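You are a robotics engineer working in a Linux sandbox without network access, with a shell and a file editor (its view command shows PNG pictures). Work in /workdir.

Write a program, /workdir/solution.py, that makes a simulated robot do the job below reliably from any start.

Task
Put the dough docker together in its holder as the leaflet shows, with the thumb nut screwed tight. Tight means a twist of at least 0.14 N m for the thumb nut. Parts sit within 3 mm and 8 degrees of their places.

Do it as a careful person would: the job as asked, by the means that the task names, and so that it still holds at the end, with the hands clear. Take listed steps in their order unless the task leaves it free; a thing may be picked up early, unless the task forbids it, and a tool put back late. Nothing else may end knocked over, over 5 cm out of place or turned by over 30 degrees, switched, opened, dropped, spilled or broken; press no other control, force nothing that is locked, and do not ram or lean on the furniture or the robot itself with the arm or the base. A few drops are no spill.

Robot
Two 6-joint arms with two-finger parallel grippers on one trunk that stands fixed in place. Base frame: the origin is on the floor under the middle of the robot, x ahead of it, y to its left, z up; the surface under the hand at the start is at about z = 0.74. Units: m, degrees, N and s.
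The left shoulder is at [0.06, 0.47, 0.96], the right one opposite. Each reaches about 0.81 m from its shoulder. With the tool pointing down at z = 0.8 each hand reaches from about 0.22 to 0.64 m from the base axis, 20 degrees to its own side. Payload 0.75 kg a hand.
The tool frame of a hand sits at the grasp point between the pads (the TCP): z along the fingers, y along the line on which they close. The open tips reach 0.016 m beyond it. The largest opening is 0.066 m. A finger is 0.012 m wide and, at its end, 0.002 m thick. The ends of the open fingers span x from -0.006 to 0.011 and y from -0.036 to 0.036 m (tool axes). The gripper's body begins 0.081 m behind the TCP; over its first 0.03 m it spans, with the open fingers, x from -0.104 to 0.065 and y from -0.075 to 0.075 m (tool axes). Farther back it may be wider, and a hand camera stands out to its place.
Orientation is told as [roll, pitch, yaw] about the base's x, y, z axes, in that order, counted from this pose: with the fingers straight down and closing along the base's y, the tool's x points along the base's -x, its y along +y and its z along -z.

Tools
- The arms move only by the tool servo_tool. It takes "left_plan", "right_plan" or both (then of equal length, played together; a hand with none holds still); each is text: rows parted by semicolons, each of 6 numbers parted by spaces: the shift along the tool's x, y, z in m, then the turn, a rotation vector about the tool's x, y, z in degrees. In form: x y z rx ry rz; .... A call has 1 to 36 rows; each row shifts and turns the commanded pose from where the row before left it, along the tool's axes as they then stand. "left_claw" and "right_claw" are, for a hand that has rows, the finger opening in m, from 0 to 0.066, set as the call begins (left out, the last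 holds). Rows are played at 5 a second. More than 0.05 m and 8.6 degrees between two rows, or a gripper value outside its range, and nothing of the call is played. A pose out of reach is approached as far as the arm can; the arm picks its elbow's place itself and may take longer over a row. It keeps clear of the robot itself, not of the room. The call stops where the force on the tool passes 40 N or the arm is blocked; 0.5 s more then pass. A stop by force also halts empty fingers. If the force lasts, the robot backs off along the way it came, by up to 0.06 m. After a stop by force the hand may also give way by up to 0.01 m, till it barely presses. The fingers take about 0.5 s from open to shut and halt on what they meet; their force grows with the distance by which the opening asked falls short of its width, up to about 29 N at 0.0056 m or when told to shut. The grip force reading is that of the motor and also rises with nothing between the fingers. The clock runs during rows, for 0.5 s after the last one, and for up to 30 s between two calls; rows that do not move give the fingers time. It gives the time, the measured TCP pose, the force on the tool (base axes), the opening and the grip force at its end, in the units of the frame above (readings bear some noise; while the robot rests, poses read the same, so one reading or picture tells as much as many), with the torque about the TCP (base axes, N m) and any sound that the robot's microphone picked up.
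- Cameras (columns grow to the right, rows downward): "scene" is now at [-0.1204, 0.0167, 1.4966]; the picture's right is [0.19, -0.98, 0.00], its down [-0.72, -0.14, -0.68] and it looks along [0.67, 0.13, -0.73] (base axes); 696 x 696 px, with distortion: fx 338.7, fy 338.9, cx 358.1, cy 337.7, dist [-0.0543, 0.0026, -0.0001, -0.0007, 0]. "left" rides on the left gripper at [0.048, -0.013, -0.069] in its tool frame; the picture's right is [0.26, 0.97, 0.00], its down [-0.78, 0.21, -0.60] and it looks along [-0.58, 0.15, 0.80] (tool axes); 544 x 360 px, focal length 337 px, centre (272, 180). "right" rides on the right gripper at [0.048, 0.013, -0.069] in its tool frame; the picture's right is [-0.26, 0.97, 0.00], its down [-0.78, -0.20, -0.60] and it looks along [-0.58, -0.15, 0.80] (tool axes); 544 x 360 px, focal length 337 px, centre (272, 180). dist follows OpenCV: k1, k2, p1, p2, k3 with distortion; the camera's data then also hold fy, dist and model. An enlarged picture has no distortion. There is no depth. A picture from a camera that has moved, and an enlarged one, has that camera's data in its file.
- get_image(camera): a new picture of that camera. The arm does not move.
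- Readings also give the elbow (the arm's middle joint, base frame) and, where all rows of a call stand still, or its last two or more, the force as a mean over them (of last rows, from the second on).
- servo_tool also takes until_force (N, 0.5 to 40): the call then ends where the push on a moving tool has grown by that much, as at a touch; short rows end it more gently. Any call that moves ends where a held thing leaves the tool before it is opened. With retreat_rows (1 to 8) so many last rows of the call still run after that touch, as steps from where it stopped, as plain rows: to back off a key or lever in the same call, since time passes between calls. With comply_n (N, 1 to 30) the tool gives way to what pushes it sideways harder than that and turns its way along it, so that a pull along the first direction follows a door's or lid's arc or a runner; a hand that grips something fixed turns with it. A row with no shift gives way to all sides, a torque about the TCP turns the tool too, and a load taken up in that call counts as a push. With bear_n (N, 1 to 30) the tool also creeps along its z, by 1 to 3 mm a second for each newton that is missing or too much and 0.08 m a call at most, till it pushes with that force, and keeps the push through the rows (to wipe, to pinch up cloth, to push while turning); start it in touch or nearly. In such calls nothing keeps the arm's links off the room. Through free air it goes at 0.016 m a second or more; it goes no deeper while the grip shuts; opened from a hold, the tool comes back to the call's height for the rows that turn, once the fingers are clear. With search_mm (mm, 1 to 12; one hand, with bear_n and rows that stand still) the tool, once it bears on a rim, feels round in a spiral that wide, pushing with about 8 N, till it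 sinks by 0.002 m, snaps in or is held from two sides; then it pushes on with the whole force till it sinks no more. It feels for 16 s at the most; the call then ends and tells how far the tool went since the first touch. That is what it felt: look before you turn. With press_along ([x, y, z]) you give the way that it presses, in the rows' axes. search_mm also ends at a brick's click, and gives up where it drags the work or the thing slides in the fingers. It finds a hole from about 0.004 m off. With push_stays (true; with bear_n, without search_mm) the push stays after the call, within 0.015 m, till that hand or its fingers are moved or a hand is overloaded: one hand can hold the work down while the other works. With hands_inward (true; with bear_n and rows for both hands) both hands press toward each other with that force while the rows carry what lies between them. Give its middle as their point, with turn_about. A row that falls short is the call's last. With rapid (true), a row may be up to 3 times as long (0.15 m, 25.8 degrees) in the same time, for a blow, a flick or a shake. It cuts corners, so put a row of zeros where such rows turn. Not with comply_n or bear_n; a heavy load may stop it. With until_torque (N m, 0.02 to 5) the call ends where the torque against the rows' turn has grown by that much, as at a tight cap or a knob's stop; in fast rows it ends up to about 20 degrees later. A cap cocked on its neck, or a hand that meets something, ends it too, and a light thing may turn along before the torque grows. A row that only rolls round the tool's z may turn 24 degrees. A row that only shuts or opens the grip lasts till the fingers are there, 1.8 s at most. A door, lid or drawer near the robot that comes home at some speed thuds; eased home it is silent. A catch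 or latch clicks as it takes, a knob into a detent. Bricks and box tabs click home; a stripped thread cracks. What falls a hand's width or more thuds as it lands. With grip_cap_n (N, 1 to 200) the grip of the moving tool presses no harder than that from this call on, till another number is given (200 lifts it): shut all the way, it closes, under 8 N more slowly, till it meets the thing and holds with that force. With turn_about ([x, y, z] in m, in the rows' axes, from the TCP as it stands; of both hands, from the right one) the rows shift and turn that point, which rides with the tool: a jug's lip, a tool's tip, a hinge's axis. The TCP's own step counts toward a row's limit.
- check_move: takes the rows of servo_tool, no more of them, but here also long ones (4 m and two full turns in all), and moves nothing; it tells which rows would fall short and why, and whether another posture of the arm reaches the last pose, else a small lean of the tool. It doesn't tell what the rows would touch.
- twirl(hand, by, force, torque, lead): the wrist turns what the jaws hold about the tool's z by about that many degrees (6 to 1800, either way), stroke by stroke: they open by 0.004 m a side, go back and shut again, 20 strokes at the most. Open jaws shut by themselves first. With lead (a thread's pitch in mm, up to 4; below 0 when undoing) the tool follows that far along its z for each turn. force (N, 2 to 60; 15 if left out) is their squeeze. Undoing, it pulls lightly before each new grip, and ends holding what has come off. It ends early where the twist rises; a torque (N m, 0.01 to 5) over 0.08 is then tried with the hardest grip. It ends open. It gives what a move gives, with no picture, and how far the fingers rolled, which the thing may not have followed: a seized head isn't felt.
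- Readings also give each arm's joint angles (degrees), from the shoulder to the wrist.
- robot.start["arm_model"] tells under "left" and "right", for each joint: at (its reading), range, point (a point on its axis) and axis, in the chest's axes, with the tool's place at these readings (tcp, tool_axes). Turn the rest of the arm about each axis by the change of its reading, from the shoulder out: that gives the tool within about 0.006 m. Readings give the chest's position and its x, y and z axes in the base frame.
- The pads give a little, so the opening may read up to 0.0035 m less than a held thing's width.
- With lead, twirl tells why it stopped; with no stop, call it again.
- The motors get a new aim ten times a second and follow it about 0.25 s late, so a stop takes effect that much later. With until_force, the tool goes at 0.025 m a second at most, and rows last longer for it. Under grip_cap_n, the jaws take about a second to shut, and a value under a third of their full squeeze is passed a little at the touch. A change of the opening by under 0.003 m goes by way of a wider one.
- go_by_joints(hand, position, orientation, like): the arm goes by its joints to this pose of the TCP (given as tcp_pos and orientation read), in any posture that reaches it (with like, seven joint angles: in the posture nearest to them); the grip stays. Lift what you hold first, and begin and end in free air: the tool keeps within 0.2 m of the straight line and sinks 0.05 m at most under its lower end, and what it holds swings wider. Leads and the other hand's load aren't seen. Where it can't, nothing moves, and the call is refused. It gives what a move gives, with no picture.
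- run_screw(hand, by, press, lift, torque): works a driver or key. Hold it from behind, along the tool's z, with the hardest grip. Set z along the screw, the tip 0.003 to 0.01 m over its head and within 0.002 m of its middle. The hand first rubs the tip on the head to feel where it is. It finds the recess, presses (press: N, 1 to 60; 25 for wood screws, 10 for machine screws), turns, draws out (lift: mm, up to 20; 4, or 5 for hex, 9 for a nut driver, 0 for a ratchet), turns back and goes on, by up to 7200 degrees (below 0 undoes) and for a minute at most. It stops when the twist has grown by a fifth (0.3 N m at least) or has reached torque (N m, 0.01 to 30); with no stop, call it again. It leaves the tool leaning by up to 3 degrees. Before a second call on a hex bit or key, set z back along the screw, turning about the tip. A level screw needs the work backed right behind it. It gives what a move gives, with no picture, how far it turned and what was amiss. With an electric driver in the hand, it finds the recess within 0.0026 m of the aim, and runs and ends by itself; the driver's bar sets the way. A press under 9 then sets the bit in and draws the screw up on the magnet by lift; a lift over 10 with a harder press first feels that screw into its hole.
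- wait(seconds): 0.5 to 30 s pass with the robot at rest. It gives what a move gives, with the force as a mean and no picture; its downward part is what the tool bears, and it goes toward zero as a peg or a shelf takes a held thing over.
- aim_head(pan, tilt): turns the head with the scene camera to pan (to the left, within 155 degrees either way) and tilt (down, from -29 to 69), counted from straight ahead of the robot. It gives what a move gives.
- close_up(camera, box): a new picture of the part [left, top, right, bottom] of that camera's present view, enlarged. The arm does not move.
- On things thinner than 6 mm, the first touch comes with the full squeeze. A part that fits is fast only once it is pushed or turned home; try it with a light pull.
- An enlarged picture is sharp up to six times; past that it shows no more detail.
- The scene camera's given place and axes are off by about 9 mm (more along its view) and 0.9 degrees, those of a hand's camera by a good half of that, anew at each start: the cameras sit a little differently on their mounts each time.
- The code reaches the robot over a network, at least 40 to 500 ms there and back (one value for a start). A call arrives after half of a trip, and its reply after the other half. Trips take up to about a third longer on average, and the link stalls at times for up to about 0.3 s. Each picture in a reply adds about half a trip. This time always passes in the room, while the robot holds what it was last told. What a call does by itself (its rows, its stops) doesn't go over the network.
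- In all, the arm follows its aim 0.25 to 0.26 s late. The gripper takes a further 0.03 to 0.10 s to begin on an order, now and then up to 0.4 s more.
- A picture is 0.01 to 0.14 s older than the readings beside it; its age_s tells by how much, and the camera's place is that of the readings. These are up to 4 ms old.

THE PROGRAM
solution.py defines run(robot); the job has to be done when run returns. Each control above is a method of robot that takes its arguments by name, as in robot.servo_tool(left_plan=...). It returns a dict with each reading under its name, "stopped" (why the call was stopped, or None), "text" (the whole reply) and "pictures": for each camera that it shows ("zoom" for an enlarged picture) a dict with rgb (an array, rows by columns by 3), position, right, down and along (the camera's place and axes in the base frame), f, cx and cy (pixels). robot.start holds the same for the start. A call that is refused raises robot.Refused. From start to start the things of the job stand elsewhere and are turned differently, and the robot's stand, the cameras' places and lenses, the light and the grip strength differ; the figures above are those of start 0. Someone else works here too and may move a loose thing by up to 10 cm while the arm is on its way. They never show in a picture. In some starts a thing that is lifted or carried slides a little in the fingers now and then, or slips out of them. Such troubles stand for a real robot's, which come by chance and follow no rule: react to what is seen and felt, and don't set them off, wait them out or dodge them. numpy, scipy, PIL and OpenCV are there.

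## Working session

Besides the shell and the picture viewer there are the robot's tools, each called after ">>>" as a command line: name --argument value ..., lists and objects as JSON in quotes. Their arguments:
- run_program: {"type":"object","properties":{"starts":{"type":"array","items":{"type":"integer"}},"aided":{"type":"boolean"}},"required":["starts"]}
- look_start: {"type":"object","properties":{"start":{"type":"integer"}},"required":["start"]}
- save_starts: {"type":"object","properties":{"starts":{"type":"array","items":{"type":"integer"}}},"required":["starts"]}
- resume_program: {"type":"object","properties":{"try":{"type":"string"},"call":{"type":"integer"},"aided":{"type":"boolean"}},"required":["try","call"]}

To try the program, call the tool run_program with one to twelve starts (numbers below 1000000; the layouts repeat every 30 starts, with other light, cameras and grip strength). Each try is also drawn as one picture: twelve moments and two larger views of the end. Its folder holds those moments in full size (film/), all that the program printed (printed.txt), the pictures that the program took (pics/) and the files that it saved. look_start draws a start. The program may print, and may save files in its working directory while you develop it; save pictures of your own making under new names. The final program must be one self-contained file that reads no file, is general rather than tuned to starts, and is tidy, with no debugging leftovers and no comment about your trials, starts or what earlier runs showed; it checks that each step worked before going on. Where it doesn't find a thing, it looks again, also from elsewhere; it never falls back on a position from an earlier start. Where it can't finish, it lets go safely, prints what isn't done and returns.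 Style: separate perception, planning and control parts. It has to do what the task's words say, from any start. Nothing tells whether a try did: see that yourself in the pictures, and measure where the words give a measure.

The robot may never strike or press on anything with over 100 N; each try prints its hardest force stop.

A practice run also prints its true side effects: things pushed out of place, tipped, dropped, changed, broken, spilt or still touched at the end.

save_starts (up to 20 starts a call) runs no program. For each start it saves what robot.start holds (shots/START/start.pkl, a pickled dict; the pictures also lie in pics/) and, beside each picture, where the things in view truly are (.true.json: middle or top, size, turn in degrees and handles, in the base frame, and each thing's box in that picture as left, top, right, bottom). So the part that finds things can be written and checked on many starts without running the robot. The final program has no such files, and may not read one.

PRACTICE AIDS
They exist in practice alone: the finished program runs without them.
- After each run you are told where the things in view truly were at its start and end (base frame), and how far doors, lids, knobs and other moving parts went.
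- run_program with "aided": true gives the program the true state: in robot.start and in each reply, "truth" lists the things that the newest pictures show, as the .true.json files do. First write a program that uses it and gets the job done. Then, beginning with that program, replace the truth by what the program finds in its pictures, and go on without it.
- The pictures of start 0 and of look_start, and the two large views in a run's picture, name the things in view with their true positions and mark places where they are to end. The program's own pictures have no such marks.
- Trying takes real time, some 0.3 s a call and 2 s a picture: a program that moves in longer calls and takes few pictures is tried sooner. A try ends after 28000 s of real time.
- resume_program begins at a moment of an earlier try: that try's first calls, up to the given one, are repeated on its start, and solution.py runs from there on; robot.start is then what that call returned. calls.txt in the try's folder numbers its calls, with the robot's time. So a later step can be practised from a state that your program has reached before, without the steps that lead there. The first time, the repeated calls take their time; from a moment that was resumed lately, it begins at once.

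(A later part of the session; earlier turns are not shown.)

View /tmp/a.png

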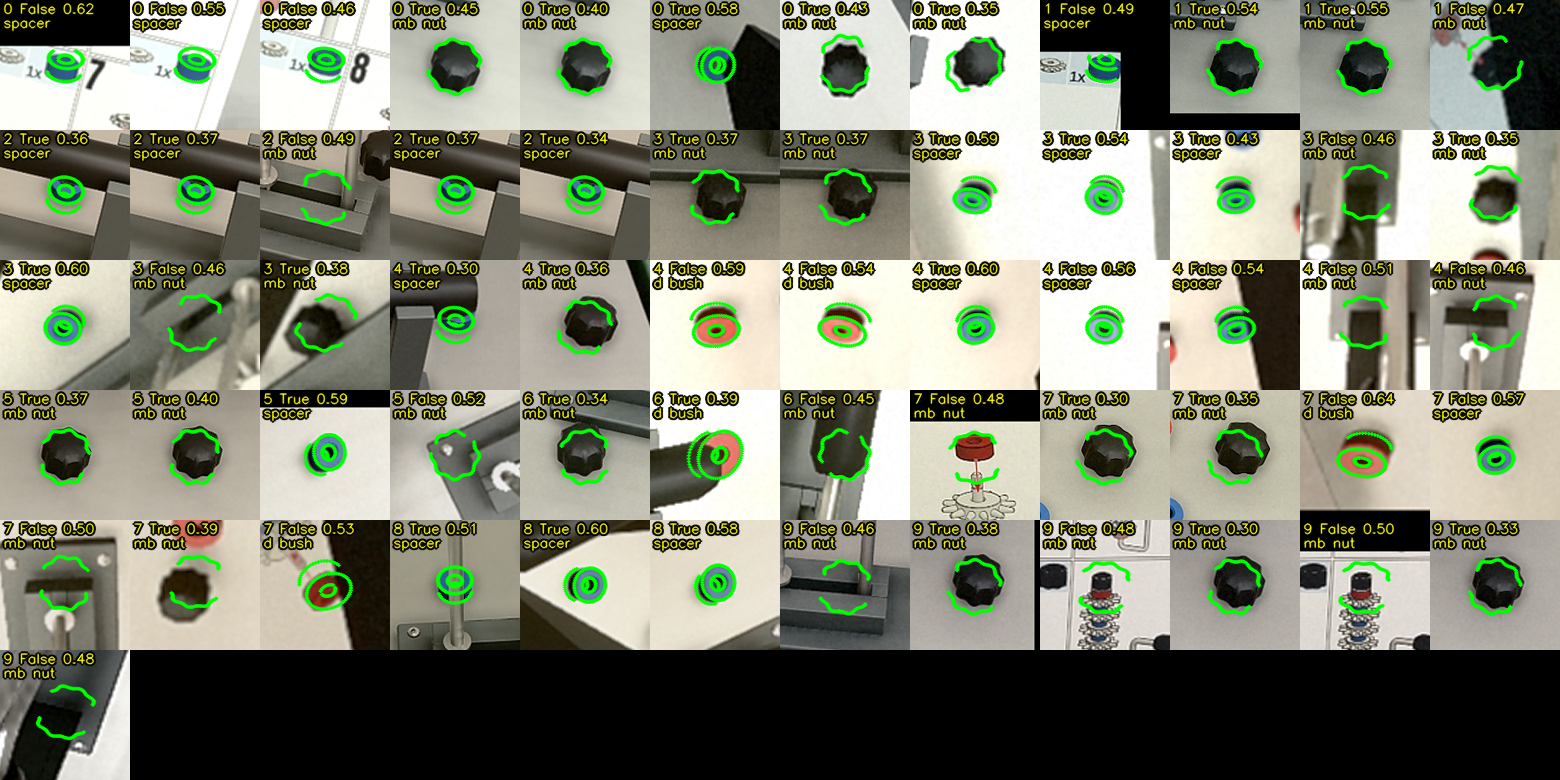

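```bash
cd /workdir; ls dev dev/src; wc -l dev/src/*; cat dev/build.sh; cat dev/src/10_geometry.py dev/src/20_outline.py
```

```text
dev:
an5.py
ba.py
build.sh
dims.py
drawing.py
e1.py
e2.py
e3.py
e4.py
e5.py
fing.pkl
fing.py
fing2.py
harness.py
lib.py
meas.py
mont.py
plot.py
replay.py
scenecal0.pkl
src
sv.py
t1.py
t10.py
t11.py
t12.py
t13.py
t2.py
t3.py
t4.py
t5.py
t6.py
t7.py
t8.py
t9.py
texts.py
vis.py
x1.py
x2.py
x3.py
x4.py
x5.py
xcommon.py

dev/src:
10_geometry.py
20_outline.py
22_shapes.py
24_cameras.py
26_survey.py
40_planning.py
50_control.py
  235 dev/src/10_geometry.py
  239 dev/src/20_outline.py
  105 dev/src/22_shapes.py
  106 dev/src/24_cameras.py
   98 dev/src/26_survey.py
  206 dev/src/40_planning.py
  138 dev/src/50_control.py
 1127 total
#!/bin/bash
# build.sh "[experiment.py ...]" [RUN CALL] : dev build into solution.py
cd /workdir
cat dev/src/*.py $1 dev/harness.py > solution.py
if [ -n "$2" ]; then echo "RESUME = ('$2', $3)" >> solution.py; else echo "RESUME = None" >> solution.py; fi
python3 -m py_compile solution.py
"""Assemble the dough docker on its upright axle and screw the thumb nut tight."""
import itertools
from dataclasses import dataclass, field
from functools import cached_property

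import cv2
import numpy as np
from scipy.ndimage import gaussian_filter1d, maximum_filter
from scipy.spatial.transform import Rotation

# ======================================================================================
# Geometry: poses, the arms' kinematics and the shapes of the things (metres, radians)
# ======================================================================================

MM = 0.001
DEG = np.pi / 180
EX, EY, UP = np.eye(3)
TOOL_DOWN = np.diag([-1.0, 1.0, -1.0])
HANDS = ("left", "right")
TABLE_Z = 0.74


def vec(*values):
    return np.array(values, float)


def unit(v):
    return v / (np.linalg.norm(v, axis=-1, keepdims=True) + 1e-12)


def norm(v):
    return float(np.linalg.norm(v))


def turn(rotvec):
    return cv2.Rodrigues(np.asarray(rotvec, float))[0]


def rotvec(matrix):
    return Rotation.from_matrix(matrix).as_rotvec()


def rot_axis(angle, i, j):
    matrix = np.zeros(np.shape(angle) + (3, 3)) + np.eye(3)
    matrix[..., i, i] = matrix[..., j, j] = np.cos(angle)
    matrix[..., j, i] = np.sin(angle)
    matrix[..., i, j] = -np.sin(angle)
    return matrix


def rot_z(angle):
    return rot_axis(angle, 0, 1)


def rot_y(angle):
    return rot_axis(angle, 2, 0)


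def turn_between(a, b):
    """The smallest rotation that takes the unit vector a to b."""
    axis = np.cross(a, b)
    return turn(unit(axis) * np.arctan2(norm(axis), a @ b))


def angle_between(a, b):
    return float(np.arccos(np.clip(unit(a) @ unit(b), -1, 1)))


def wrap(angle, period=2 * np.pi):
    return (angle + period / 2) % period - period / 2


def radial(angles):
    return np.stack([np.cos(angles), np.sin(angles), np.zeros_like(angles)], -1)


@dataclass(frozen=True)
class Pose:
    """A place and axes; kinematics and planning also use arrays of them."""
    p: np.ndarray
    R: np.ndarray = field(default_factory=lambda: np.eye(3))

    def __matmul__(self, other):
        return Pose(self.p + self.R @ other.p, self.R @ other.R)

    def inverse(self):
        return Pose(-self.R.T @ self.p, self.R.T)

    def out(self, points):
        """Points given in this frame, in the parent frame."""
        return points @ self.R.T + self.p

    def into(self, points):
        """Points given in the parent frame, in this frame."""
        return (points - self.p) @ self.R

    def shifted(self, shift):
        return Pose(self.p + shift, self.R)

    def turned(self, rotation, pivot):
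        return Pose(pivot + rotation @ (self.p - pivot), rotation @ self.R)

    def toward(self, other, share):
        return Pose(self.p + share * (other.p - self.p), self.R @ turn(share * rotvec(self.R.T @ other.R)))

    @property
    def axis(self):
        return self.R[..., 2]

    @property
    def yaw(self):
        return float(np.arctan2(self.R[1, 0], self.R[0, 0]))


class Kinematics:
    """Waist, shoulder, elbow and a three-joint wrist; all angles are zero with the arm straight up."""

    def __init__(self, model, chest):
        points = np.array(model["point"]) + chest
        self.shoulder = points[1]
        self.upper = norm(points[3] - points[1])
        self.fore = norm(points[5] - points[3])
        self.hand = norm(model["tcp"] + chest - points[5])

    def links(self, q):
        """The elbow, the wrist and the tool's pose."""
        plane = rot_z(q[..., 0])
        elbow = self.shoulder + self.upper * (plane @ rot_y(q[..., 1]))[..., 2]
        fore = plane @ rot_y(q[..., 1] + q[..., 2])
        wrist = elbow + self.fore * fore[..., 2]
        tool = fore @ rot_z(q[..., 3]) @ rot_y(q[..., 4]) @ rot_z(q[..., 5])
        return elbow, wrist, Pose(wrist + self.hand * tool[..., 2], tool)

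    def forward(self, q):
        return self.links(q)[2]

    def inverse(self, pose):
        """Joint angles for a tool pose; the elbow comes out straight where it is out of reach."""
        w = pose.p - self.hand * pose.axis - self.shoulder
        cosine = ((w * w).sum(-1) - self.upper ** 2 - self.fore ** 2) / (2 * self.upper * self.fore)
        elbow = np.arccos(np.clip(cosine, -1, 1))
        waist = np.arctan2(w[..., 1], w[..., 0])
        shoulder = np.arctan2(np.hypot(w[..., 0], w[..., 1]), w[..., 2]) - np.arctan2(
            self.fore * np.sin(elbow), self.upper + self.fore * np.cos(elbow))
        m = (rot_z(waist) @ rot_y(shoulder + elbow)).swapaxes(-1, -2) @ pose.R
        return np.stack([waist, shoulder, elbow, np.arctan2(m[..., 1, 2], m[..., 0, 2]),
                         np.arccos(np.clip(m[..., 2, 2], -1, 1)), np.arctan2(m[..., 2, 1], -m[..., 2, 0])], -1)


@dataclass(frozen=True)
class Solid:
    """A box, or a cylinder about its z, given by half its sizes."""
    pose: Pose
    half: np.ndarray
    round: bool = False

    @staticmethod
    def box(frame, low, high):
        return Solid(frame @ Pose((vec(*low) + high) / 2 * MM), (vec(*high) - low) / 2 * MM)

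    @staticmethod
    def post(foot, radius, height):
        return Solid(Pose(foot + height / 2 * UP), vec(radius, radius, height / 2), True)

    def distance(self, points):
        gap = np.abs(self.pose.into(points))
        if self.round:
            gap[..., 0] = gap[..., 1] = np.hypot(gap[..., 0], gap[..., 1])
        gap = (gap - self.half)[..., 1 if self.round else 0:]
        return np.sqrt((np.maximum(gap, 0) ** 2).sum(-1)) + np.minimum(gap.max(-1), 0)

    def corners(self):
        plan = radial(np.arange(12) * 30 * DEG) if self.round else vec((1, 1, 0), (1, -1, 0), (-1, 1, 0), (-1, -1, 0))
        return self.pose.out(np.vstack([plan + UP, plan - UP]) * self.half)

    @cached_property
    def bounds(self):
        return self.corners().min(0).astype(np.float32), self.corners().max(0).astype(np.float32)


@dataclass(frozen=True)
class Kind:
    """A kind of loose part. Its frame lies in its middle, with z along the bore."""
    name: str
    radius: float
    height: float
    channel: str
    period: float = 0.0


BUSH = Kind("end bush", 14 * MM, 11 * MM, "red")
SPACER = Kind("wheel spacer", 10.5 * MM, 10 * MM, "blue")
WHEEL = Kind("pin wheel", 28 * MM, 12 * MM, "grey", 30 * DEG)
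NUT = Kind("thumb nut", 15 * MM, 20 * MM, "grey", 45 * DEG)
KINDS = (BUSH, SPACER, WHEEL, NUT)
LEAFLET_ORDER = (BUSH, WHEEL) + (SPACER, WHEEL) * 5 + (BUSH,)

BORE_RADIUS = 4.5 * MM
HUB_RADIUS = 17 * MM
AXLE_RADIUS = 4 * MM
AXLE_TOP = 193 * MM
COLLAR_TOP = 39 * MM
FINGER_END = vec(1.85, 0, 16) * MM
FULL_OPENING = 66 * MM
AXLE_FACE_RADIUS = 2.9 * MM
AXLE_CONE = 2 * MM
NUT_FLUTE = 1.75 * MM
NUT_DOME = 4.3 * MM
CHAMFER = 1 * MM


def stack_height(count):
    """How far above the table the stack ends with so many parts on it."""
    return COLLAR_TOP + sum(kind.height for kind in LEAFLET_ORDER[:count])


def holder_solids(holder, count):
    """The holder with the frame in it and so many parts on the axle. Its x points along the handle."""
    solids = [Solid.box(holder, (-35, -35, 0), (194, 35, 8)), Solid.box(holder, (-15, -20, 0), (66, 20, 26)),
              Solid.box(holder, (155, -22, 0), (175, 22, 114)), Solid.box(holder, (48, -4, 0), (56, 4, 112)),
              Solid.box(holder, (48, -4, 104), (86, 4, 112)), Solid.post(holder.p, 8 * MM, COLLAR_TOP),
              Solid(holder @ Pose(vec(142, 0, 108) * MM, rot_y(90 * DEG)), vec(13, 13, 58) * MM, True),
              Solid.post(holder.p, AXLE_RADIUS, AXLE_TOP)]
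    if count:
        radius = max(kind.radius for kind in LEAFLET_ORDER[:count])
        solids.append(Solid.post(holder.p + COLLAR_TOP * UP, radius, stack_height(count) - COLLAR_TOP))
    return solids


def leaflet_solid(foot):
    """The leaflet leans back from its foot, whose x points away from the robot."""
    return Solid.box(foot @ Pose(np.zeros(3), rot_y(25 * DEG)), (0, -220, 0), (150, 220, 305))


DECK = Solid.box(Pose(np.zeros(3)), (-400, -800, 0), (190, 800, 840))


# ======================================================================================
# Perception: pictures, and fitting the outlines of known shapes to their edges
# ======================================================================================

class View:
    """A picture with its camera; the camera's frame has x to the right, y down and z along the view."""

    CHANNELS = {"grey": lambda r, g, b: (r + g + b) / 3,
                "shade": lambda r, g, b: 80 * np.log(np.maximum(np.maximum(r, g), b) + 25),
                "red": lambda r, g, b: r - (g + b) / 2,
                "blue": lambda r, g, b: b - r}

    def __init__(self, picture, pose):
        self.rgb = np.asarray(picture["rgb"])
        self.pose = pose
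        self.f = picture["f"]
        self.centre = vec(picture["cx"], picture["cy"])
        self.size = vec(self.rgb.shape[1], self.rgb.shape[0])
        self.distortion = picture["dist"][:2] if "dist" in picture else (0.0, 0.0)
        self.tool = self.opening = None
        self._channels = {}

    @staticmethod
    def given_pose(picture):
        axes = np.array([picture["right"], picture["down"], picture["along"]]).T
        return Pose(np.array(picture["position"], float), Rotation.from_matrix(axes).as_matrix())

    def project(self, points):
        local = self.pose.into(points)
        xy = local[..., :2] / np.maximum(local[..., 2:], 1e-4)
        r2 = np.minimum((xy ** 2).sum(-1, keepdims=True), 4.0)
        return self.centre + self.f * xy * (1 + self.distortion[0] * r2 + self.distortion[1] * r2 ** 2)

    def ray(self, pixel):
        xy = (np.asarray(pixel) - self.centre) / self.f
        return unit(self.pose.R @ vec(xy[0], xy[1], 1))

    def scale(self, point):
        """Pixels to a metre at that point."""
        return self.f / max(self.pose.into(point)[2], 1e-3)

    def shows(self, pixels, border=3.0):
        return ((pixels > border) & (pixels < self.size - border)).all(-1)

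    def channel(self, name):
        if name not in self._channels:
            r, g, b = self.rgb.astype(np.float32).transpose(2, 0, 1)
            self._channels[name] = self.CHANNELS[name](r, g, b)
        return self._channels[name]


def sample(image, pixels):
    """The image's values at pixel places given as an array of rows by columns by two."""
    place = (pixels - 0.5).astype(np.float32)
    return cv2.remap(image, place[..., 0], place[..., 1], cv2.INTER_LINEAR, borderMode=cv2.BORDER_REPLICATE)


@dataclass
class Outline:
    """Points on the edges of a shape. A sign of 1 means that the picture's value falls outward, 0 either way."""
    points: np.ndarray
    tangents: np.ndarray
    outward: np.ndarray
    signs: np.ndarray
    groups: np.ndarray

    @staticmethod
    def of(points, tangents, outward, sign, group):
        n = len(points)
        return Outline(points, np.broadcast_to(tangents, (n, 3)), np.broadcast_to(outward, (n, 3)),
                       np.full(n, sign), np.full(n, group, object))

    @staticmethod
    def joined(outlines):
        return Outline(*[np.concatenate(x) for x in zip(*[vars(o).values() for o in outlines])])

    def where(self, keep):
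        return Outline(*[x[keep] for x in vars(self).values()])

    def seen(self, view, pose):
        """The points' pixels and the outward normals there."""
        pixels = view.project(pose.out(self.points))
        along = unit(view.project(pose.out(self.points + 1e-4 * self.tangents)) - pixels)
        out = view.project(pose.out(self.points + 1e-4 * self.outward)) - pixels
        normals = np.stack([-along[:, 1], along[:, 0]], 1)
        return pixels, normals * np.where((normals * out).sum(1) < 0, -1, 1)[:, None]


def circle(radius, z, count, sign, group):
    out = radial(np.arange(count) * 2 * np.pi / count)
    return Outline.of(radius * out + z * UP, np.cross(UP, out), out, sign, group)


def line(a, b, outward, count, sign, group):
    return Outline.of(np.linspace(a, b, count), unit(b - a), outward, sign, group)


def rod_sides(a, b, radius_a, radius_b, eye, count, sign, group):
    """The two flanks of a round rod from a to b, as seen from the eye."""
    axis = unit(b - a)
    off = eye - a - axis * ((eye - a) @ axis)
    if norm(off) < 1.2 * max(radius_a, radius_b):
        return line(a, b, EX, 0, sign, group)
    lean = (radius_a + radius_b) / 2 / norm(off)
    outs = [unit(off) * lean + side * np.cross(axis, unit(off)) * np.sqrt(1 - lean ** 2) for side in (1, -1)]
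    return Outline.joined([line(a + radius_a * o, b + radius_b * o, o, count, sign, group) for o in outs])


def facing(outline, eye, least=0.0, most=1.0):
    """Those points of a circle whose outward direction faces the eye by a cosine in that range."""
    toward = unit((eye - outline.points) * vec(1, 1, 0))
    cosine = (toward * outline.outward).sum(1)
    return outline.where((cosine >= least) & (cosine <= most))


def find_edges(image, pixels, normals, signs, reach, blur):
    """For each point, the way along its normal to the best edge within reach, and that edge's contrast."""
    steps = np.arange(-np.ceil(reach + 3 * blur), np.ceil(reach + 3 * blur) + 0.1, 0.5)
    across = np.stack([normals[:, 1], -normals[:, 0]], 1)
    places = pixels[:, None] + steps[None, :, None] * normals[:, None]
    profile = np.mean([sample(image, places + k * blur * across[:, None]) for k in (-1.5, -0.5, 0.5, 1.5)], 0)
    slope = -gaussian_filter1d(profile, 2 * blur, axis=1, order=1, mode="nearest") * 5 * blur
    slope = np.where(signs[:, None] == 0, np.abs(slope), slope * signs[:, None])
    peaks = (slope >= np.roll(slope, 1, 1)) & (slope > np.roll(slope, -1, 1)) & (np.abs(steps) <= reach)
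    merit = peaks * np.sqrt(np.maximum(slope, 0)) * np.exp(-0.7 * (steps / reach) ** 2)
    best = np.clip(merit.argmax(1), 1, len(steps) - 2)
    rows = np.arange(len(best))
    before, at, after = slope[rows, best - 1], slope[rows, best], slope[rows, best + 1]
    fine = np.clip(0.5 * (before - after) / np.minimum(before - 2 * at + after, -1e-6), -1, 1)
    return steps[best] + 0.5 * fine, np.where(merit[rows, best] > 0, at, 0.0)


@dataclass
class Fit:
    """A fitted pose, the share of the outline that lies on edges, and the same by group."""
    pose: Pose
    support: float
    groups: dict
    covariance: np.ndarray = None


FAINT_EDGE = 4.0


def visible_outline(view, shape, pose, hidden):
    outline = shape(pose.into(view.pose.p))
    pixels, normals = outline.seen(view, pose)
    keep = view.shows(pixels)
    if hidden is not None:
        keep &= ~hidden(view, pixels)
    return outline.where(keep), pixels[keep], normals[keep]


def fit_outline(views, shape, channel, pose, spread, reaches, prior=None, pivot=None, hidden=None, tolerance=0.3 * MM):
    """Move a shape from `pose` till its outline lies on the edges of all views.

    shape(eye) gives the outline as seen from a point in its own frame. spread holds how far the shift and
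    the turn (about `pivot`) may plausibly be from `prior`; reaches are the search distances, pass by pass.
    """
    prior = prior or pose
    pivot = prior.p if pivot is None else pivot
    stiffness = np.diag(1 / np.asarray(spread, float) ** 2)
    fit = Fit(pose, 0.0, {})
    for reach in reaches:
        centre = pose.out(prior.into(pivot))
        rows, gaps, contrast, groups, slack = [], [], [], [], []
        for view in views:
            outline, pixels, normals = visible_outline(view, shape, pose, hidden)
            if len(pixels) < 6:
                continue
            points = pose.out(outline.points)
            scale = view.scale(points.mean(0))
            blur = np.clip(0.13 * MM * scale, 0.8, 2.0)
            offsets, strength = find_edges(view.channel(channel), pixels, normals, outline.signs,
                                           max(reach * scale, 1.5), blur)
            drift = np.stack([((view.project(points + 1e-5 * e) - pixels) * normals).sum(1) for e in np.eye(3)], 1)
            drift /= 1e-5 * scale
            rows.append(np.hstack([drift, np.cross(points - centre, drift)]))
            gaps.append(offsets / scale)
            contrast.append(strength)
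            groups.append(outline.groups)
            slack.append(np.full(len(pixels), max(tolerance, 0.8 / scale)))
        if not rows:
            return fit
        rows, gaps, contrast, groups, slack = map(np.concatenate, (rows, gaps, contrast, groups, slack))
        trust = contrast ** 2 / (contrast ** 2 + (2 * FAINT_EDGE) ** 2)
        state = np.r_[centre - pivot, rotvec(pose.R @ prior.R.T)]
        step = np.zeros(6)
        for width in (reach, reach / 2, reach / 3, reach / 4):
            weight = trust / (1 + ((gaps - rows @ step) / np.maximum(width, slack / 2)) ** 2) ** 2 / slack ** 2
            information = rows.T @ (weight[:, None] * rows) + stiffness
            step = np.linalg.solve(information, rows.T @ (weight * gaps) - stiffness @ state)
        pose = pose.turned(turn(step[3:]), centre).shifted(step[:3])
        on_edge = (np.abs(gaps - rows @ step) < slack) & (contrast > FAINT_EDGE)
        fit = Fit(pose, float(on_edge.mean()), {g: float(on_edge[groups == g].mean()) for g in set(groups)},
                  np.linalg.inv(information))
    return fit


def slide_outline(view, shape, channel, poses, radius, grain, hidden=None, faint=6.0):
    """Slide each posed outline over the picture, within `radius`; give the poses that match well, the best first."""
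    scale = view.scale(poses[0].p)
    pitch = max(grain * scale, 1.0)
    smooth = cv2.GaussianBlur(view.channel(channel), (0, 0), pitch)
    slope = np.stack([cv2.Sobel(smooth, cv2.CV_32F, *d, scale=-pitch * 2.5 / 8) for d in ((1, 0), (0, 1))], -1)
    slope /= np.sqrt((slope ** 2).sum(-1, keepdims=True) + faint ** 2)
    slope[:2] = slope[-2:] = slope[:, :2] = slope[:, -2:] = 0
    steps = np.arange(-np.ceil(radius * scale / pitch), np.ceil(radius * scale / pitch) + 1) * pitch
    shifts = np.stack(np.meshgrid(steps, steps), -1)
    found = []
    for pose in poses:
        outline, pixels, normals = visible_outline(view, shape, pose, hidden)
        if len(pixels) < 6:
            continue
        scores = []
        for block in np.array_split(shifts.reshape(-1, 2), 1 + shifts.size // 8000):
            g = sample(slope, pixels[None] + block[:, None])
            across = g[..., 0] * normals[:, 0] + g[..., 1] * normals[:, 1]
            along = g[..., 0] * normals[:, 1] - g[..., 1] * normals[:, 0]
            agree = np.where(outline.signs == 0, across ** 2 - along ** 2,
                             np.maximum(across * outline.signs, -0.3) * np.abs(across) - 0.3 * along ** 2)
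            scores.append(agree.mean(1))
        scores = np.concatenate(scores).reshape(shifts.shape[:2])
        peaks = scores == maximum_filter(scores, 9)
        to_metres = view.pose.R[:, :2] / view.scale(pose.out(outline.points).mean(0))
        found += [(scores[peaks][i], pose.shifted(to_metres @ shifts[peaks][i])) for i in np.argsort(-scores[peaks])[:3]]
    return [pose for _, pose in sorted(found, key=lambda item: -item[0])]


def best_fit(guesses, fitter, enough=0.85, most=6):
    """Fit from one guess after another till one is good enough; give the best."""
    fits = [Fit(None, 0.0, {})]
    for guess in guesses[:most]:
        fits.append(fitter(guess))
        if fits[-1].support > enough:
            break
    return max(fits, key=lambda fit: fit.support)
```

```bash
cd /workdir; cat dev/src/22_shapes.py dev/src/24_cameras.py dev/src/26_survey.py
```

```text
# ---- The outlines of the things ------------------------------------------------------

def finger_corners(opening, side):
    """Corners of one finger: the two at its end on the pad, the one at its back, and the same 50 mm up."""
    y = opening / 2 / MM
    corners = vec((6.75, y, 16), (-3.06, y, 16), (6.75, y + 2, 16),
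                  (24.4, y + 4.8, -34), (-20.7, y + 4.8, -34), (17.0, y + 23.2, -34))
    return corners * vec(1, side, 1) * MM


def fingers_shape(opening):
    def shape(eye):
        edges = []
        for side in (1, -1):
            front, rear, back, _, rear_up, back_up = finger_corners(opening, side)
            edges += [line(front + 0.1 * (rear - front), front + 0.9 * (rear - front), UP - side * EY, 12, -1, side),
                      line(rear + 0.04 * (rear_up - rear), rear + 0.6 * (rear_up - rear), -side * EY, 14, -1, side),
                      line(back + 0.04 * (back_up - back), back + 0.5 * (back_up - back), EX + UP, 14, -1, side)]
        return Outline.joined(edges)
    return shape


def bore_outline(top, eye):
    """The bore's upper edge, and its lower one as far as that shows through."""
    upper = circle(BORE_RADIUS, top - CHAMFER, 32, 0, "bore")
    lower = circle(BORE_RADIUS, CHAMFER - top, 32, 0, "exit")
    at_upper = lower.points + (eye - lower.points) * (2 * (top - CHAMFER) / (eye[2] + top - CHAMFER))
    edges = [lower.where(np.hypot(at_upper[:, 0], at_upper[:, 1]) < BORE_RADIUS - 0.5 * MM)]
    if eye[2] - top > 1.1 * np.hypot(eye[0], eye[1]):
        return Outline.joined(edges + [upper])
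    return Outline.joined(edges + [facing(upper, eye, -1, 0), facing(circle(BORE_RADIUS + CHAMFER, top, 32, 0, "bore"), eye, 0.5)])


def ring_shape(kind):
    def shape(eye):
        r, top = kind.radius, kind.height / 2
        oblique = np.hypot(eye[0], eye[1]) > 2.0 * r
        edges = [circle(r - 0.1 * MM, top - 0.3 * MM, 64, 1, "rim"), bore_outline(top, eye)]
        if oblique:
            edges.append(facing(circle(r, -top + 0.4 * MM, 48, 1, "foot"), eye, 0.2))
        return Outline.joined(edges)
    return shape


def wheel_shape(eye):
    top = WHEEL.height / 2
    edges = [circle(HUB_RADIUS - 0.2 * MM, top, 72, 1, "rim"), bore_outline(top, eye)]
    for out in radial(np.arange(12) * WHEEL.period):
        pin = Outline.joined([rod_sides(19 * MM * out, 26.5 * MM * out, 2.6 * MM, 1.7 * MM, eye, 4, 0, "pins")])
        at_top = pin.points + (eye - pin.points) * ((top - pin.points[:, 2:]) / (eye[2] - pin.points[:, 2:]))
        edges.append(pin.where(np.hypot(at_top[:, 0], at_top[:, 1]) > HUB_RADIUS + 0.5 * MM))
    return Outline.joined(edges)


def nut_shape(eye):
    """The silhouette of the fluted knob: the far half of its shoulder and the near half of its foot."""
    angles = np.arange(96) * 2 * np.pi / 96
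    out = radial(angles)
    points = (NUT.radius - NUT_FLUTE * (1 - np.cos(8 * angles)) / 2)[:, None] * out
    tangents = unit(np.roll(points, -1, 0) - np.roll(points, 1, 0))
    shoulder = Outline.of(points - 0.35 * MM * out + (NUT.height / 2 - NUT_DOME) * UP, tangents, out, -1, "rim")
    foot = Outline.of(points - 0.1 * MM * out - (NUT.height / 2 - 0.3 * MM) * UP, tangents, out, -1, "foot")
    return Outline.joined([facing(shoulder, eye, -1, -0.15), facing(foot, eye, 0.3)])


def axle_shape(bare):
    """The axle's tip, with so much of its length bare; the origin lies in the tip's face."""
    def shape(eye):
        shoulder = -AXLE_CONE * UP
        edges = [circle(AXLE_FACE_RADIUS, 0.0, 32, 0, "face"),
                 facing(circle(AXLE_RADIUS, -AXLE_CONE, 32, 0, "cone"), eye, 0.0)]
        if (eye[2] > np.hypot(eye[0], eye[1]) * AXLE_CONE / (AXLE_RADIUS - AXLE_FACE_RADIUS)):
            edges[1] = circle(AXLE_RADIUS, -AXLE_CONE, 32, 0, "cone")
        edges.append(rod_sides(shoulder - MM * UP, -min(bare, 0.04) * UP, AXLE_RADIUS, AXLE_RADIUS, eye, 14, 0, "flanks"))
        return Outline.joined(edges)
    return shape


def box_edges(low, high, eye, spacing, group):
    """The far top edges and the near bottom edges of a dark box."""
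    edges = []
    for axis, side in itertools.product((0, 1), (-1, 1)):
        outward = side * np.eye(3)[axis]
        a, b = low.copy(), high.copy()
        a[axis] = b[axis] = high[axis] if side > 0 else low[axis]
        a[2] = b[2] = low[2] if (eye - a) @ outward > 0 else high[2]
        edges.append(line(a + 0.08 * (b - a), b - 0.08 * (b - a), outward, int(norm(b - a) / spacing) + 2, -1, group))
    return Outline.joined(edges)


def holder_shape(eye):
    """The holder's plate with its screws, and the frame's handle; the origin is on the table under the axle."""
    edges = [box_edges(vec(-35, -35, 0.5) * MM, vec(194, 35, 8) * MM, eye, 5 * MM, "plate"),
             rod_sides(vec(95, 0, 108) * MM, vec(190, 0, 108) * MM, 13 * MM, 13 * MM, eye, 16, -1, "handle")]
    for u, v in itertools.product((-26.5, 185.5), (-27, 27)):
        screw = circle(3.3 * MM, 8.5 * MM, 12, 1, "screws")
        screw.points = screw.points + vec(u, v, 0) * MM
        edges.append(screw)
    return Outline.joined(edges)


def part_shape(kind):
    return wheel_shape if kind is WHEEL else nut_shape if kind is NUT else ring_shape(kind)


# ---- The cameras ---------------------------------------------------------------------

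def zoom_box(view, pixel, half):
    """A box of the picture's shape that holds `half` pixels to each side of the pixel, as far as it can."""
    size = view.size * np.clip(2 * half / view.size[1], 1 / 6, 1)
    corner = np.clip(pixel - size / 2, 0, view.size - size)
    return [int(round(x)) for x in (*corner, *(corner + size))]


class SceneCamera:
    """The camera on the head. Its given place is corrected once a hand has found the holder."""

    TILE = 180

    def __init__(self, link):
        self.link = link
        self.correction = Pose(np.zeros(3))

    def _view(self, picture):
        return View(picture, self.correction @ View.given_pose(picture))

    def aim(self, pan):
        self.link.order("aim_head", pan=float(pan / DEG), tilt=50.0)

    def whole(self):
        return self._view(self.link.order("get_image", camera="scene")["pictures"]["scene"])

    def tiles(self, whole, points):
        """Enlarged pictures that together show these points."""
        pixels = np.clip(whole.project(points), 0, whole.size)
        low, high = pixels.min(0), pixels.max(0)
        middles = [np.linspace(a + self.TILE / 2, b - self.TILE / 2, int(np.ceil((b - a - 40) / (self.TILE - 30))))
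                   for a, b in zip(low, high)]
        boxes = [zoom_box(whole, vec(*middle), self.TILE / 2) for middle in itertools.product(*middles)]
        return [self._view(self.link.order("close_up", camera="scene", box=box)["pictures"]["zoom"]) for box in boxes]


class HandCamera:
    """Places in its views are as the arm's readings have them, so they are exact relative to the fingers."""

    def __init__(self, link, arm):
        self.link, self.arm = link, arm
        self.lens = link.start["pictures"][arm.hand]
        self.given_mount = self.mount = arm.pose.inverse() @ View.given_pose(self.lens)

    def _view(self, picture):
        view = View(picture, View.given_pose(picture) @ self.given_mount.inverse() @ self.mount)
        view.tool, view.opening = view.pose @ self.mount.inverse(), self.arm.opening
        return view

    def outlook(self, tool):
        """The camera's geometry with the tool at that pose."""
        view = View(self.lens, tool @ self.mount)
        view.tool, view.opening = tool, FULL_OPENING
        return view

    def whole(self):
        return self._view(self.link.order("get_image", camera=self.arm.hand)["pictures"][self.arm.hand])

    def close(self, point, radius):
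        outlook = self.outlook(self.arm.pose)
        box = zoom_box(outlook, outlook.project(point), radius * outlook.scale(point))
        return self._view(self.link.order("close_up", camera=self.arm.hand, box=box)["pictures"]["zoom"])

    def calibrate(self):
        """Find where the camera sits on the hand from the outline of the open fingers."""
        view = self.whole()
        view.pose = self.given_mount
        shape = fingers_shape(view.opening)
        guesses = [Pose(depth * view.pose.axis) for depth in np.arange(-18, 19, 3) * MM]
        guess = slide_outline(view, shape, "shade", guesses, 20 * MM, 0.4 * MM)[0]
        fit = fit_outline([view], shape, "shade", guess, [6 * MM] * 3 + [0.006] * 3, vec(3, 2, 1, 0.7, 0.7) * MM,
                          prior=Pose(np.zeros(3)), pivot=view.pose.p, tolerance=0.15 * MM)
        self.mount = fit.pose.inverse() @ self.given_mount
        return fit.support > 0.75


def behind_fingers(view, pixels):
    """Which pixels of a hand camera's view the fingers cover."""
    covered = np.zeros(len(pixels), bool)
    for side in (1, -1) if view.tool is not None else ():
        corners = view.project(view.tool.out(finger_corners(view.opening, side)))
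        covered |= inside_hull(corners, pixels, 0.4 * MM * view.scale(view.tool.p))
    return covered


def in_sight(view, points, solids=()):
    """Which points show in the view, with neither the fingers nor one of the solids before them."""
    pixels = view.project(points)
    clear = view.shows(pixels, 10) & (view.pose.into(points)[:, 2] > 0)
    if view.tool is not None:
        clear[clear] = ~behind_fingers(view, pixels[clear])
    for solid in solids:
        corners = solid.corners()
        if clear.any() and view.pose.into(corners)[:, 2].min() > 0:
            clear[clear] = ~inside_hull(view.project(corners), pixels[clear])
    return clear


def inside_hull(corners, pixels, margin=0.0):
    hull = cv2.convexHull(corners.astype(np.float32), clockwise=False)[:, 0]
    along = unit(np.roll(hull, -1, 0) - hull)
    off = pixels[:, None] - hull
    return (along[:, 0] * off[..., 1] - along[:, 1] * off[..., 0] > -margin).all(1)


# ---- Finding things anywhere on the table ----------------------------------------------

@dataclass(eq=False)
class Part:
    kind: Kind
    pose: Pose

    @property
    def solid(self):
        return Solid.post(self.pose.p - self.kind.height / 2 * UP, self.kind.radius, self.kind.height)


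class Chart:
    """A view redrawn as the table seen from straight above; rows run along x and columns along y."""

    LOW, HIGH = vec(0.15, -0.75), vec(0.9, 0.75)

    def __init__(self, view, grain, height):
        self.grain, self.z = grain, TABLE_Z + height
        coarse = self._grid(self.LOW, self.HIGH, 0.02).reshape(-1, 3)
        shown = coarse[in_sight(view, coarse), :2]
        self.low, high = (shown.min(0) - 0.03, shown.max(0) + 0.03) if len(shown) else (self.LOW, self.LOW + 0.1)
        points = self._grid(self.low, high, grain)
        pixels = view.project(points)
        self.valid = view.shows(pixels, 1) & (view.pose.into(points)[..., 2] > 0) & (points[..., 0] > self.LOW[0])
        self.rgb = sample(view.rgb, pixels).astype(np.float32)

    def _grid(self, low, high, grain):
        x, y = np.meshgrid(np.arange(low[0], high[0], grain), np.arange(low[1], high[1], grain), indexing="ij")
        return np.stack([x, y, np.full_like(x, self.z)], -1)

    def offsets(self, reach):
        """The x and y of a filter's cells about its middle."""
        steps = np.arange(-round(reach / self.grain), round(reach / self.grain) + 1) * self.grain
        return np.meshgrid(steps, steps, indexing="ij")

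    @staticmethod
    def filtered(image, kernel):
        return cv2.filter2D(image, -1, (kernel / np.abs(kernel).sum()).astype(np.float32))

    def peaks(self, response, least, spacing, most=12):
        """The places and cells where the response peaks, the strongest first."""
        response = np.where(self.valid, response, 0)
        cells = np.argwhere((response > least) & (response == maximum_filter(response, int(2 * spacing / self.grain))))
        cells = sorted(map(tuple, cells), key=lambda cell: -response[cell])[:most]
        return [(np.r_[self.low + self.grain * vec(*cell), self.z], cell) for cell in cells]

    def standing_out(self, image, inner, outer):
        """By how much a disc exceeds the ring around it, in at least three of the ring's quarters."""
        x, y = self.offsets(outer + 5 * MM)
        radius = np.hypot(x, y)
        ring = (radius > outer) & (radius < outer + 5 * MM)
        quarters = [self.filtered(image, ring & (a * x >= 0) & (b * y >= 0)) for a in (1, -1) for b in (1, -1)]
        return self.filtered(image, radius < inner) - np.sort(quarters, 0)[2]

    def candidates(self, kind):
        """Poses at which a part of that kind may lie."""
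        r, g, b = self.rgb.transpose(2, 0, 1)
        light = np.log(self.rgb.max(-1) + 25)
        if kind is WHEEL:
            x, y = self.offsets(kind.radius)
            pins = (np.hypot(x, y) > HUB_RADIUS + 3 * MM) & (np.hypot(x, y) < kind.radius - MM)
            waves = [self.filtered(light, pins * wave(12 * np.arctan2(y, x))) for wave in (np.cos, np.sin)]
            spread = np.sqrt(np.maximum(self.filtered(light ** 2, pins) - self.filtered(light, pins) ** 2, 0))
            return [Pose(place, rot_z((np.arctan2(waves[1][cell], waves[0][cell]) + half) / 12))
                    for place, cell in self.peaks(np.hypot(*waves) / (spread + 0.02), 0.4, 0.03) for half in (0, np.pi)]
        if kind is NUT:
            peaks = self.peaks(self.standing_out(-light, 12 * MM, 21 * MM), 0.5, 0.02)
            return [Pose(place, rot_z(k * kind.period / 3)) for place, _ in peaks for k in range(3)]
        colour = (r - np.maximum(g, b) if kind is BUSH else b - r) / (r + g + b + 60)
        return [Pose(place) for place, _ in self.peaks(self.standing_out(colour, kind.radius, kind.radius + 6 * MM), 0.06, 0.02)]


def on_table(view, kind, pose):
    """The upright pose on the table that lies on the same line of sight."""
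    ray = pose.p - view.pose.p
    return Pose(view.pose.p + ray * (TABLE_Z + kind.height / 2 - view.pose.p[2]) / ray[2], rot_z(pose.yaw))


def spot_parts(view, solids):
    """The parts that a view shows on the table, where the solids do not hide them."""
    chart, parts = Chart(view, MM, 8 * MM), []
    for kind in KINDS:
        guesses = [guess for guess in chart.candidates(kind) if in_sight(view, guess.p[None], solids)[0]]
        fits = [fit_outline([view], part_shape(kind), kind.channel, on_table(view, kind, guess),
                            vec(6 * MM, 6 * MM, 6 * MM, 0.03, 0.03, 0.15), vec(3, 2, 1.5, 1) * MM,
                            hidden=behind_fingers, tolerance=0.5 * MM) for guess in guesses]
        for fit in sorted(fits, key=lambda fit: -fit.support):
            pose = on_table(view, kind, fit.pose)
            if fit.support > SPOTTED and all(norm(pose.p - part.pose.p) > 18 * MM for part in parts):
                parts.append(Part(kind, pose))
                parts[-1].fit = fit  #DEV
    return parts


SPOTTED = 0.3
```

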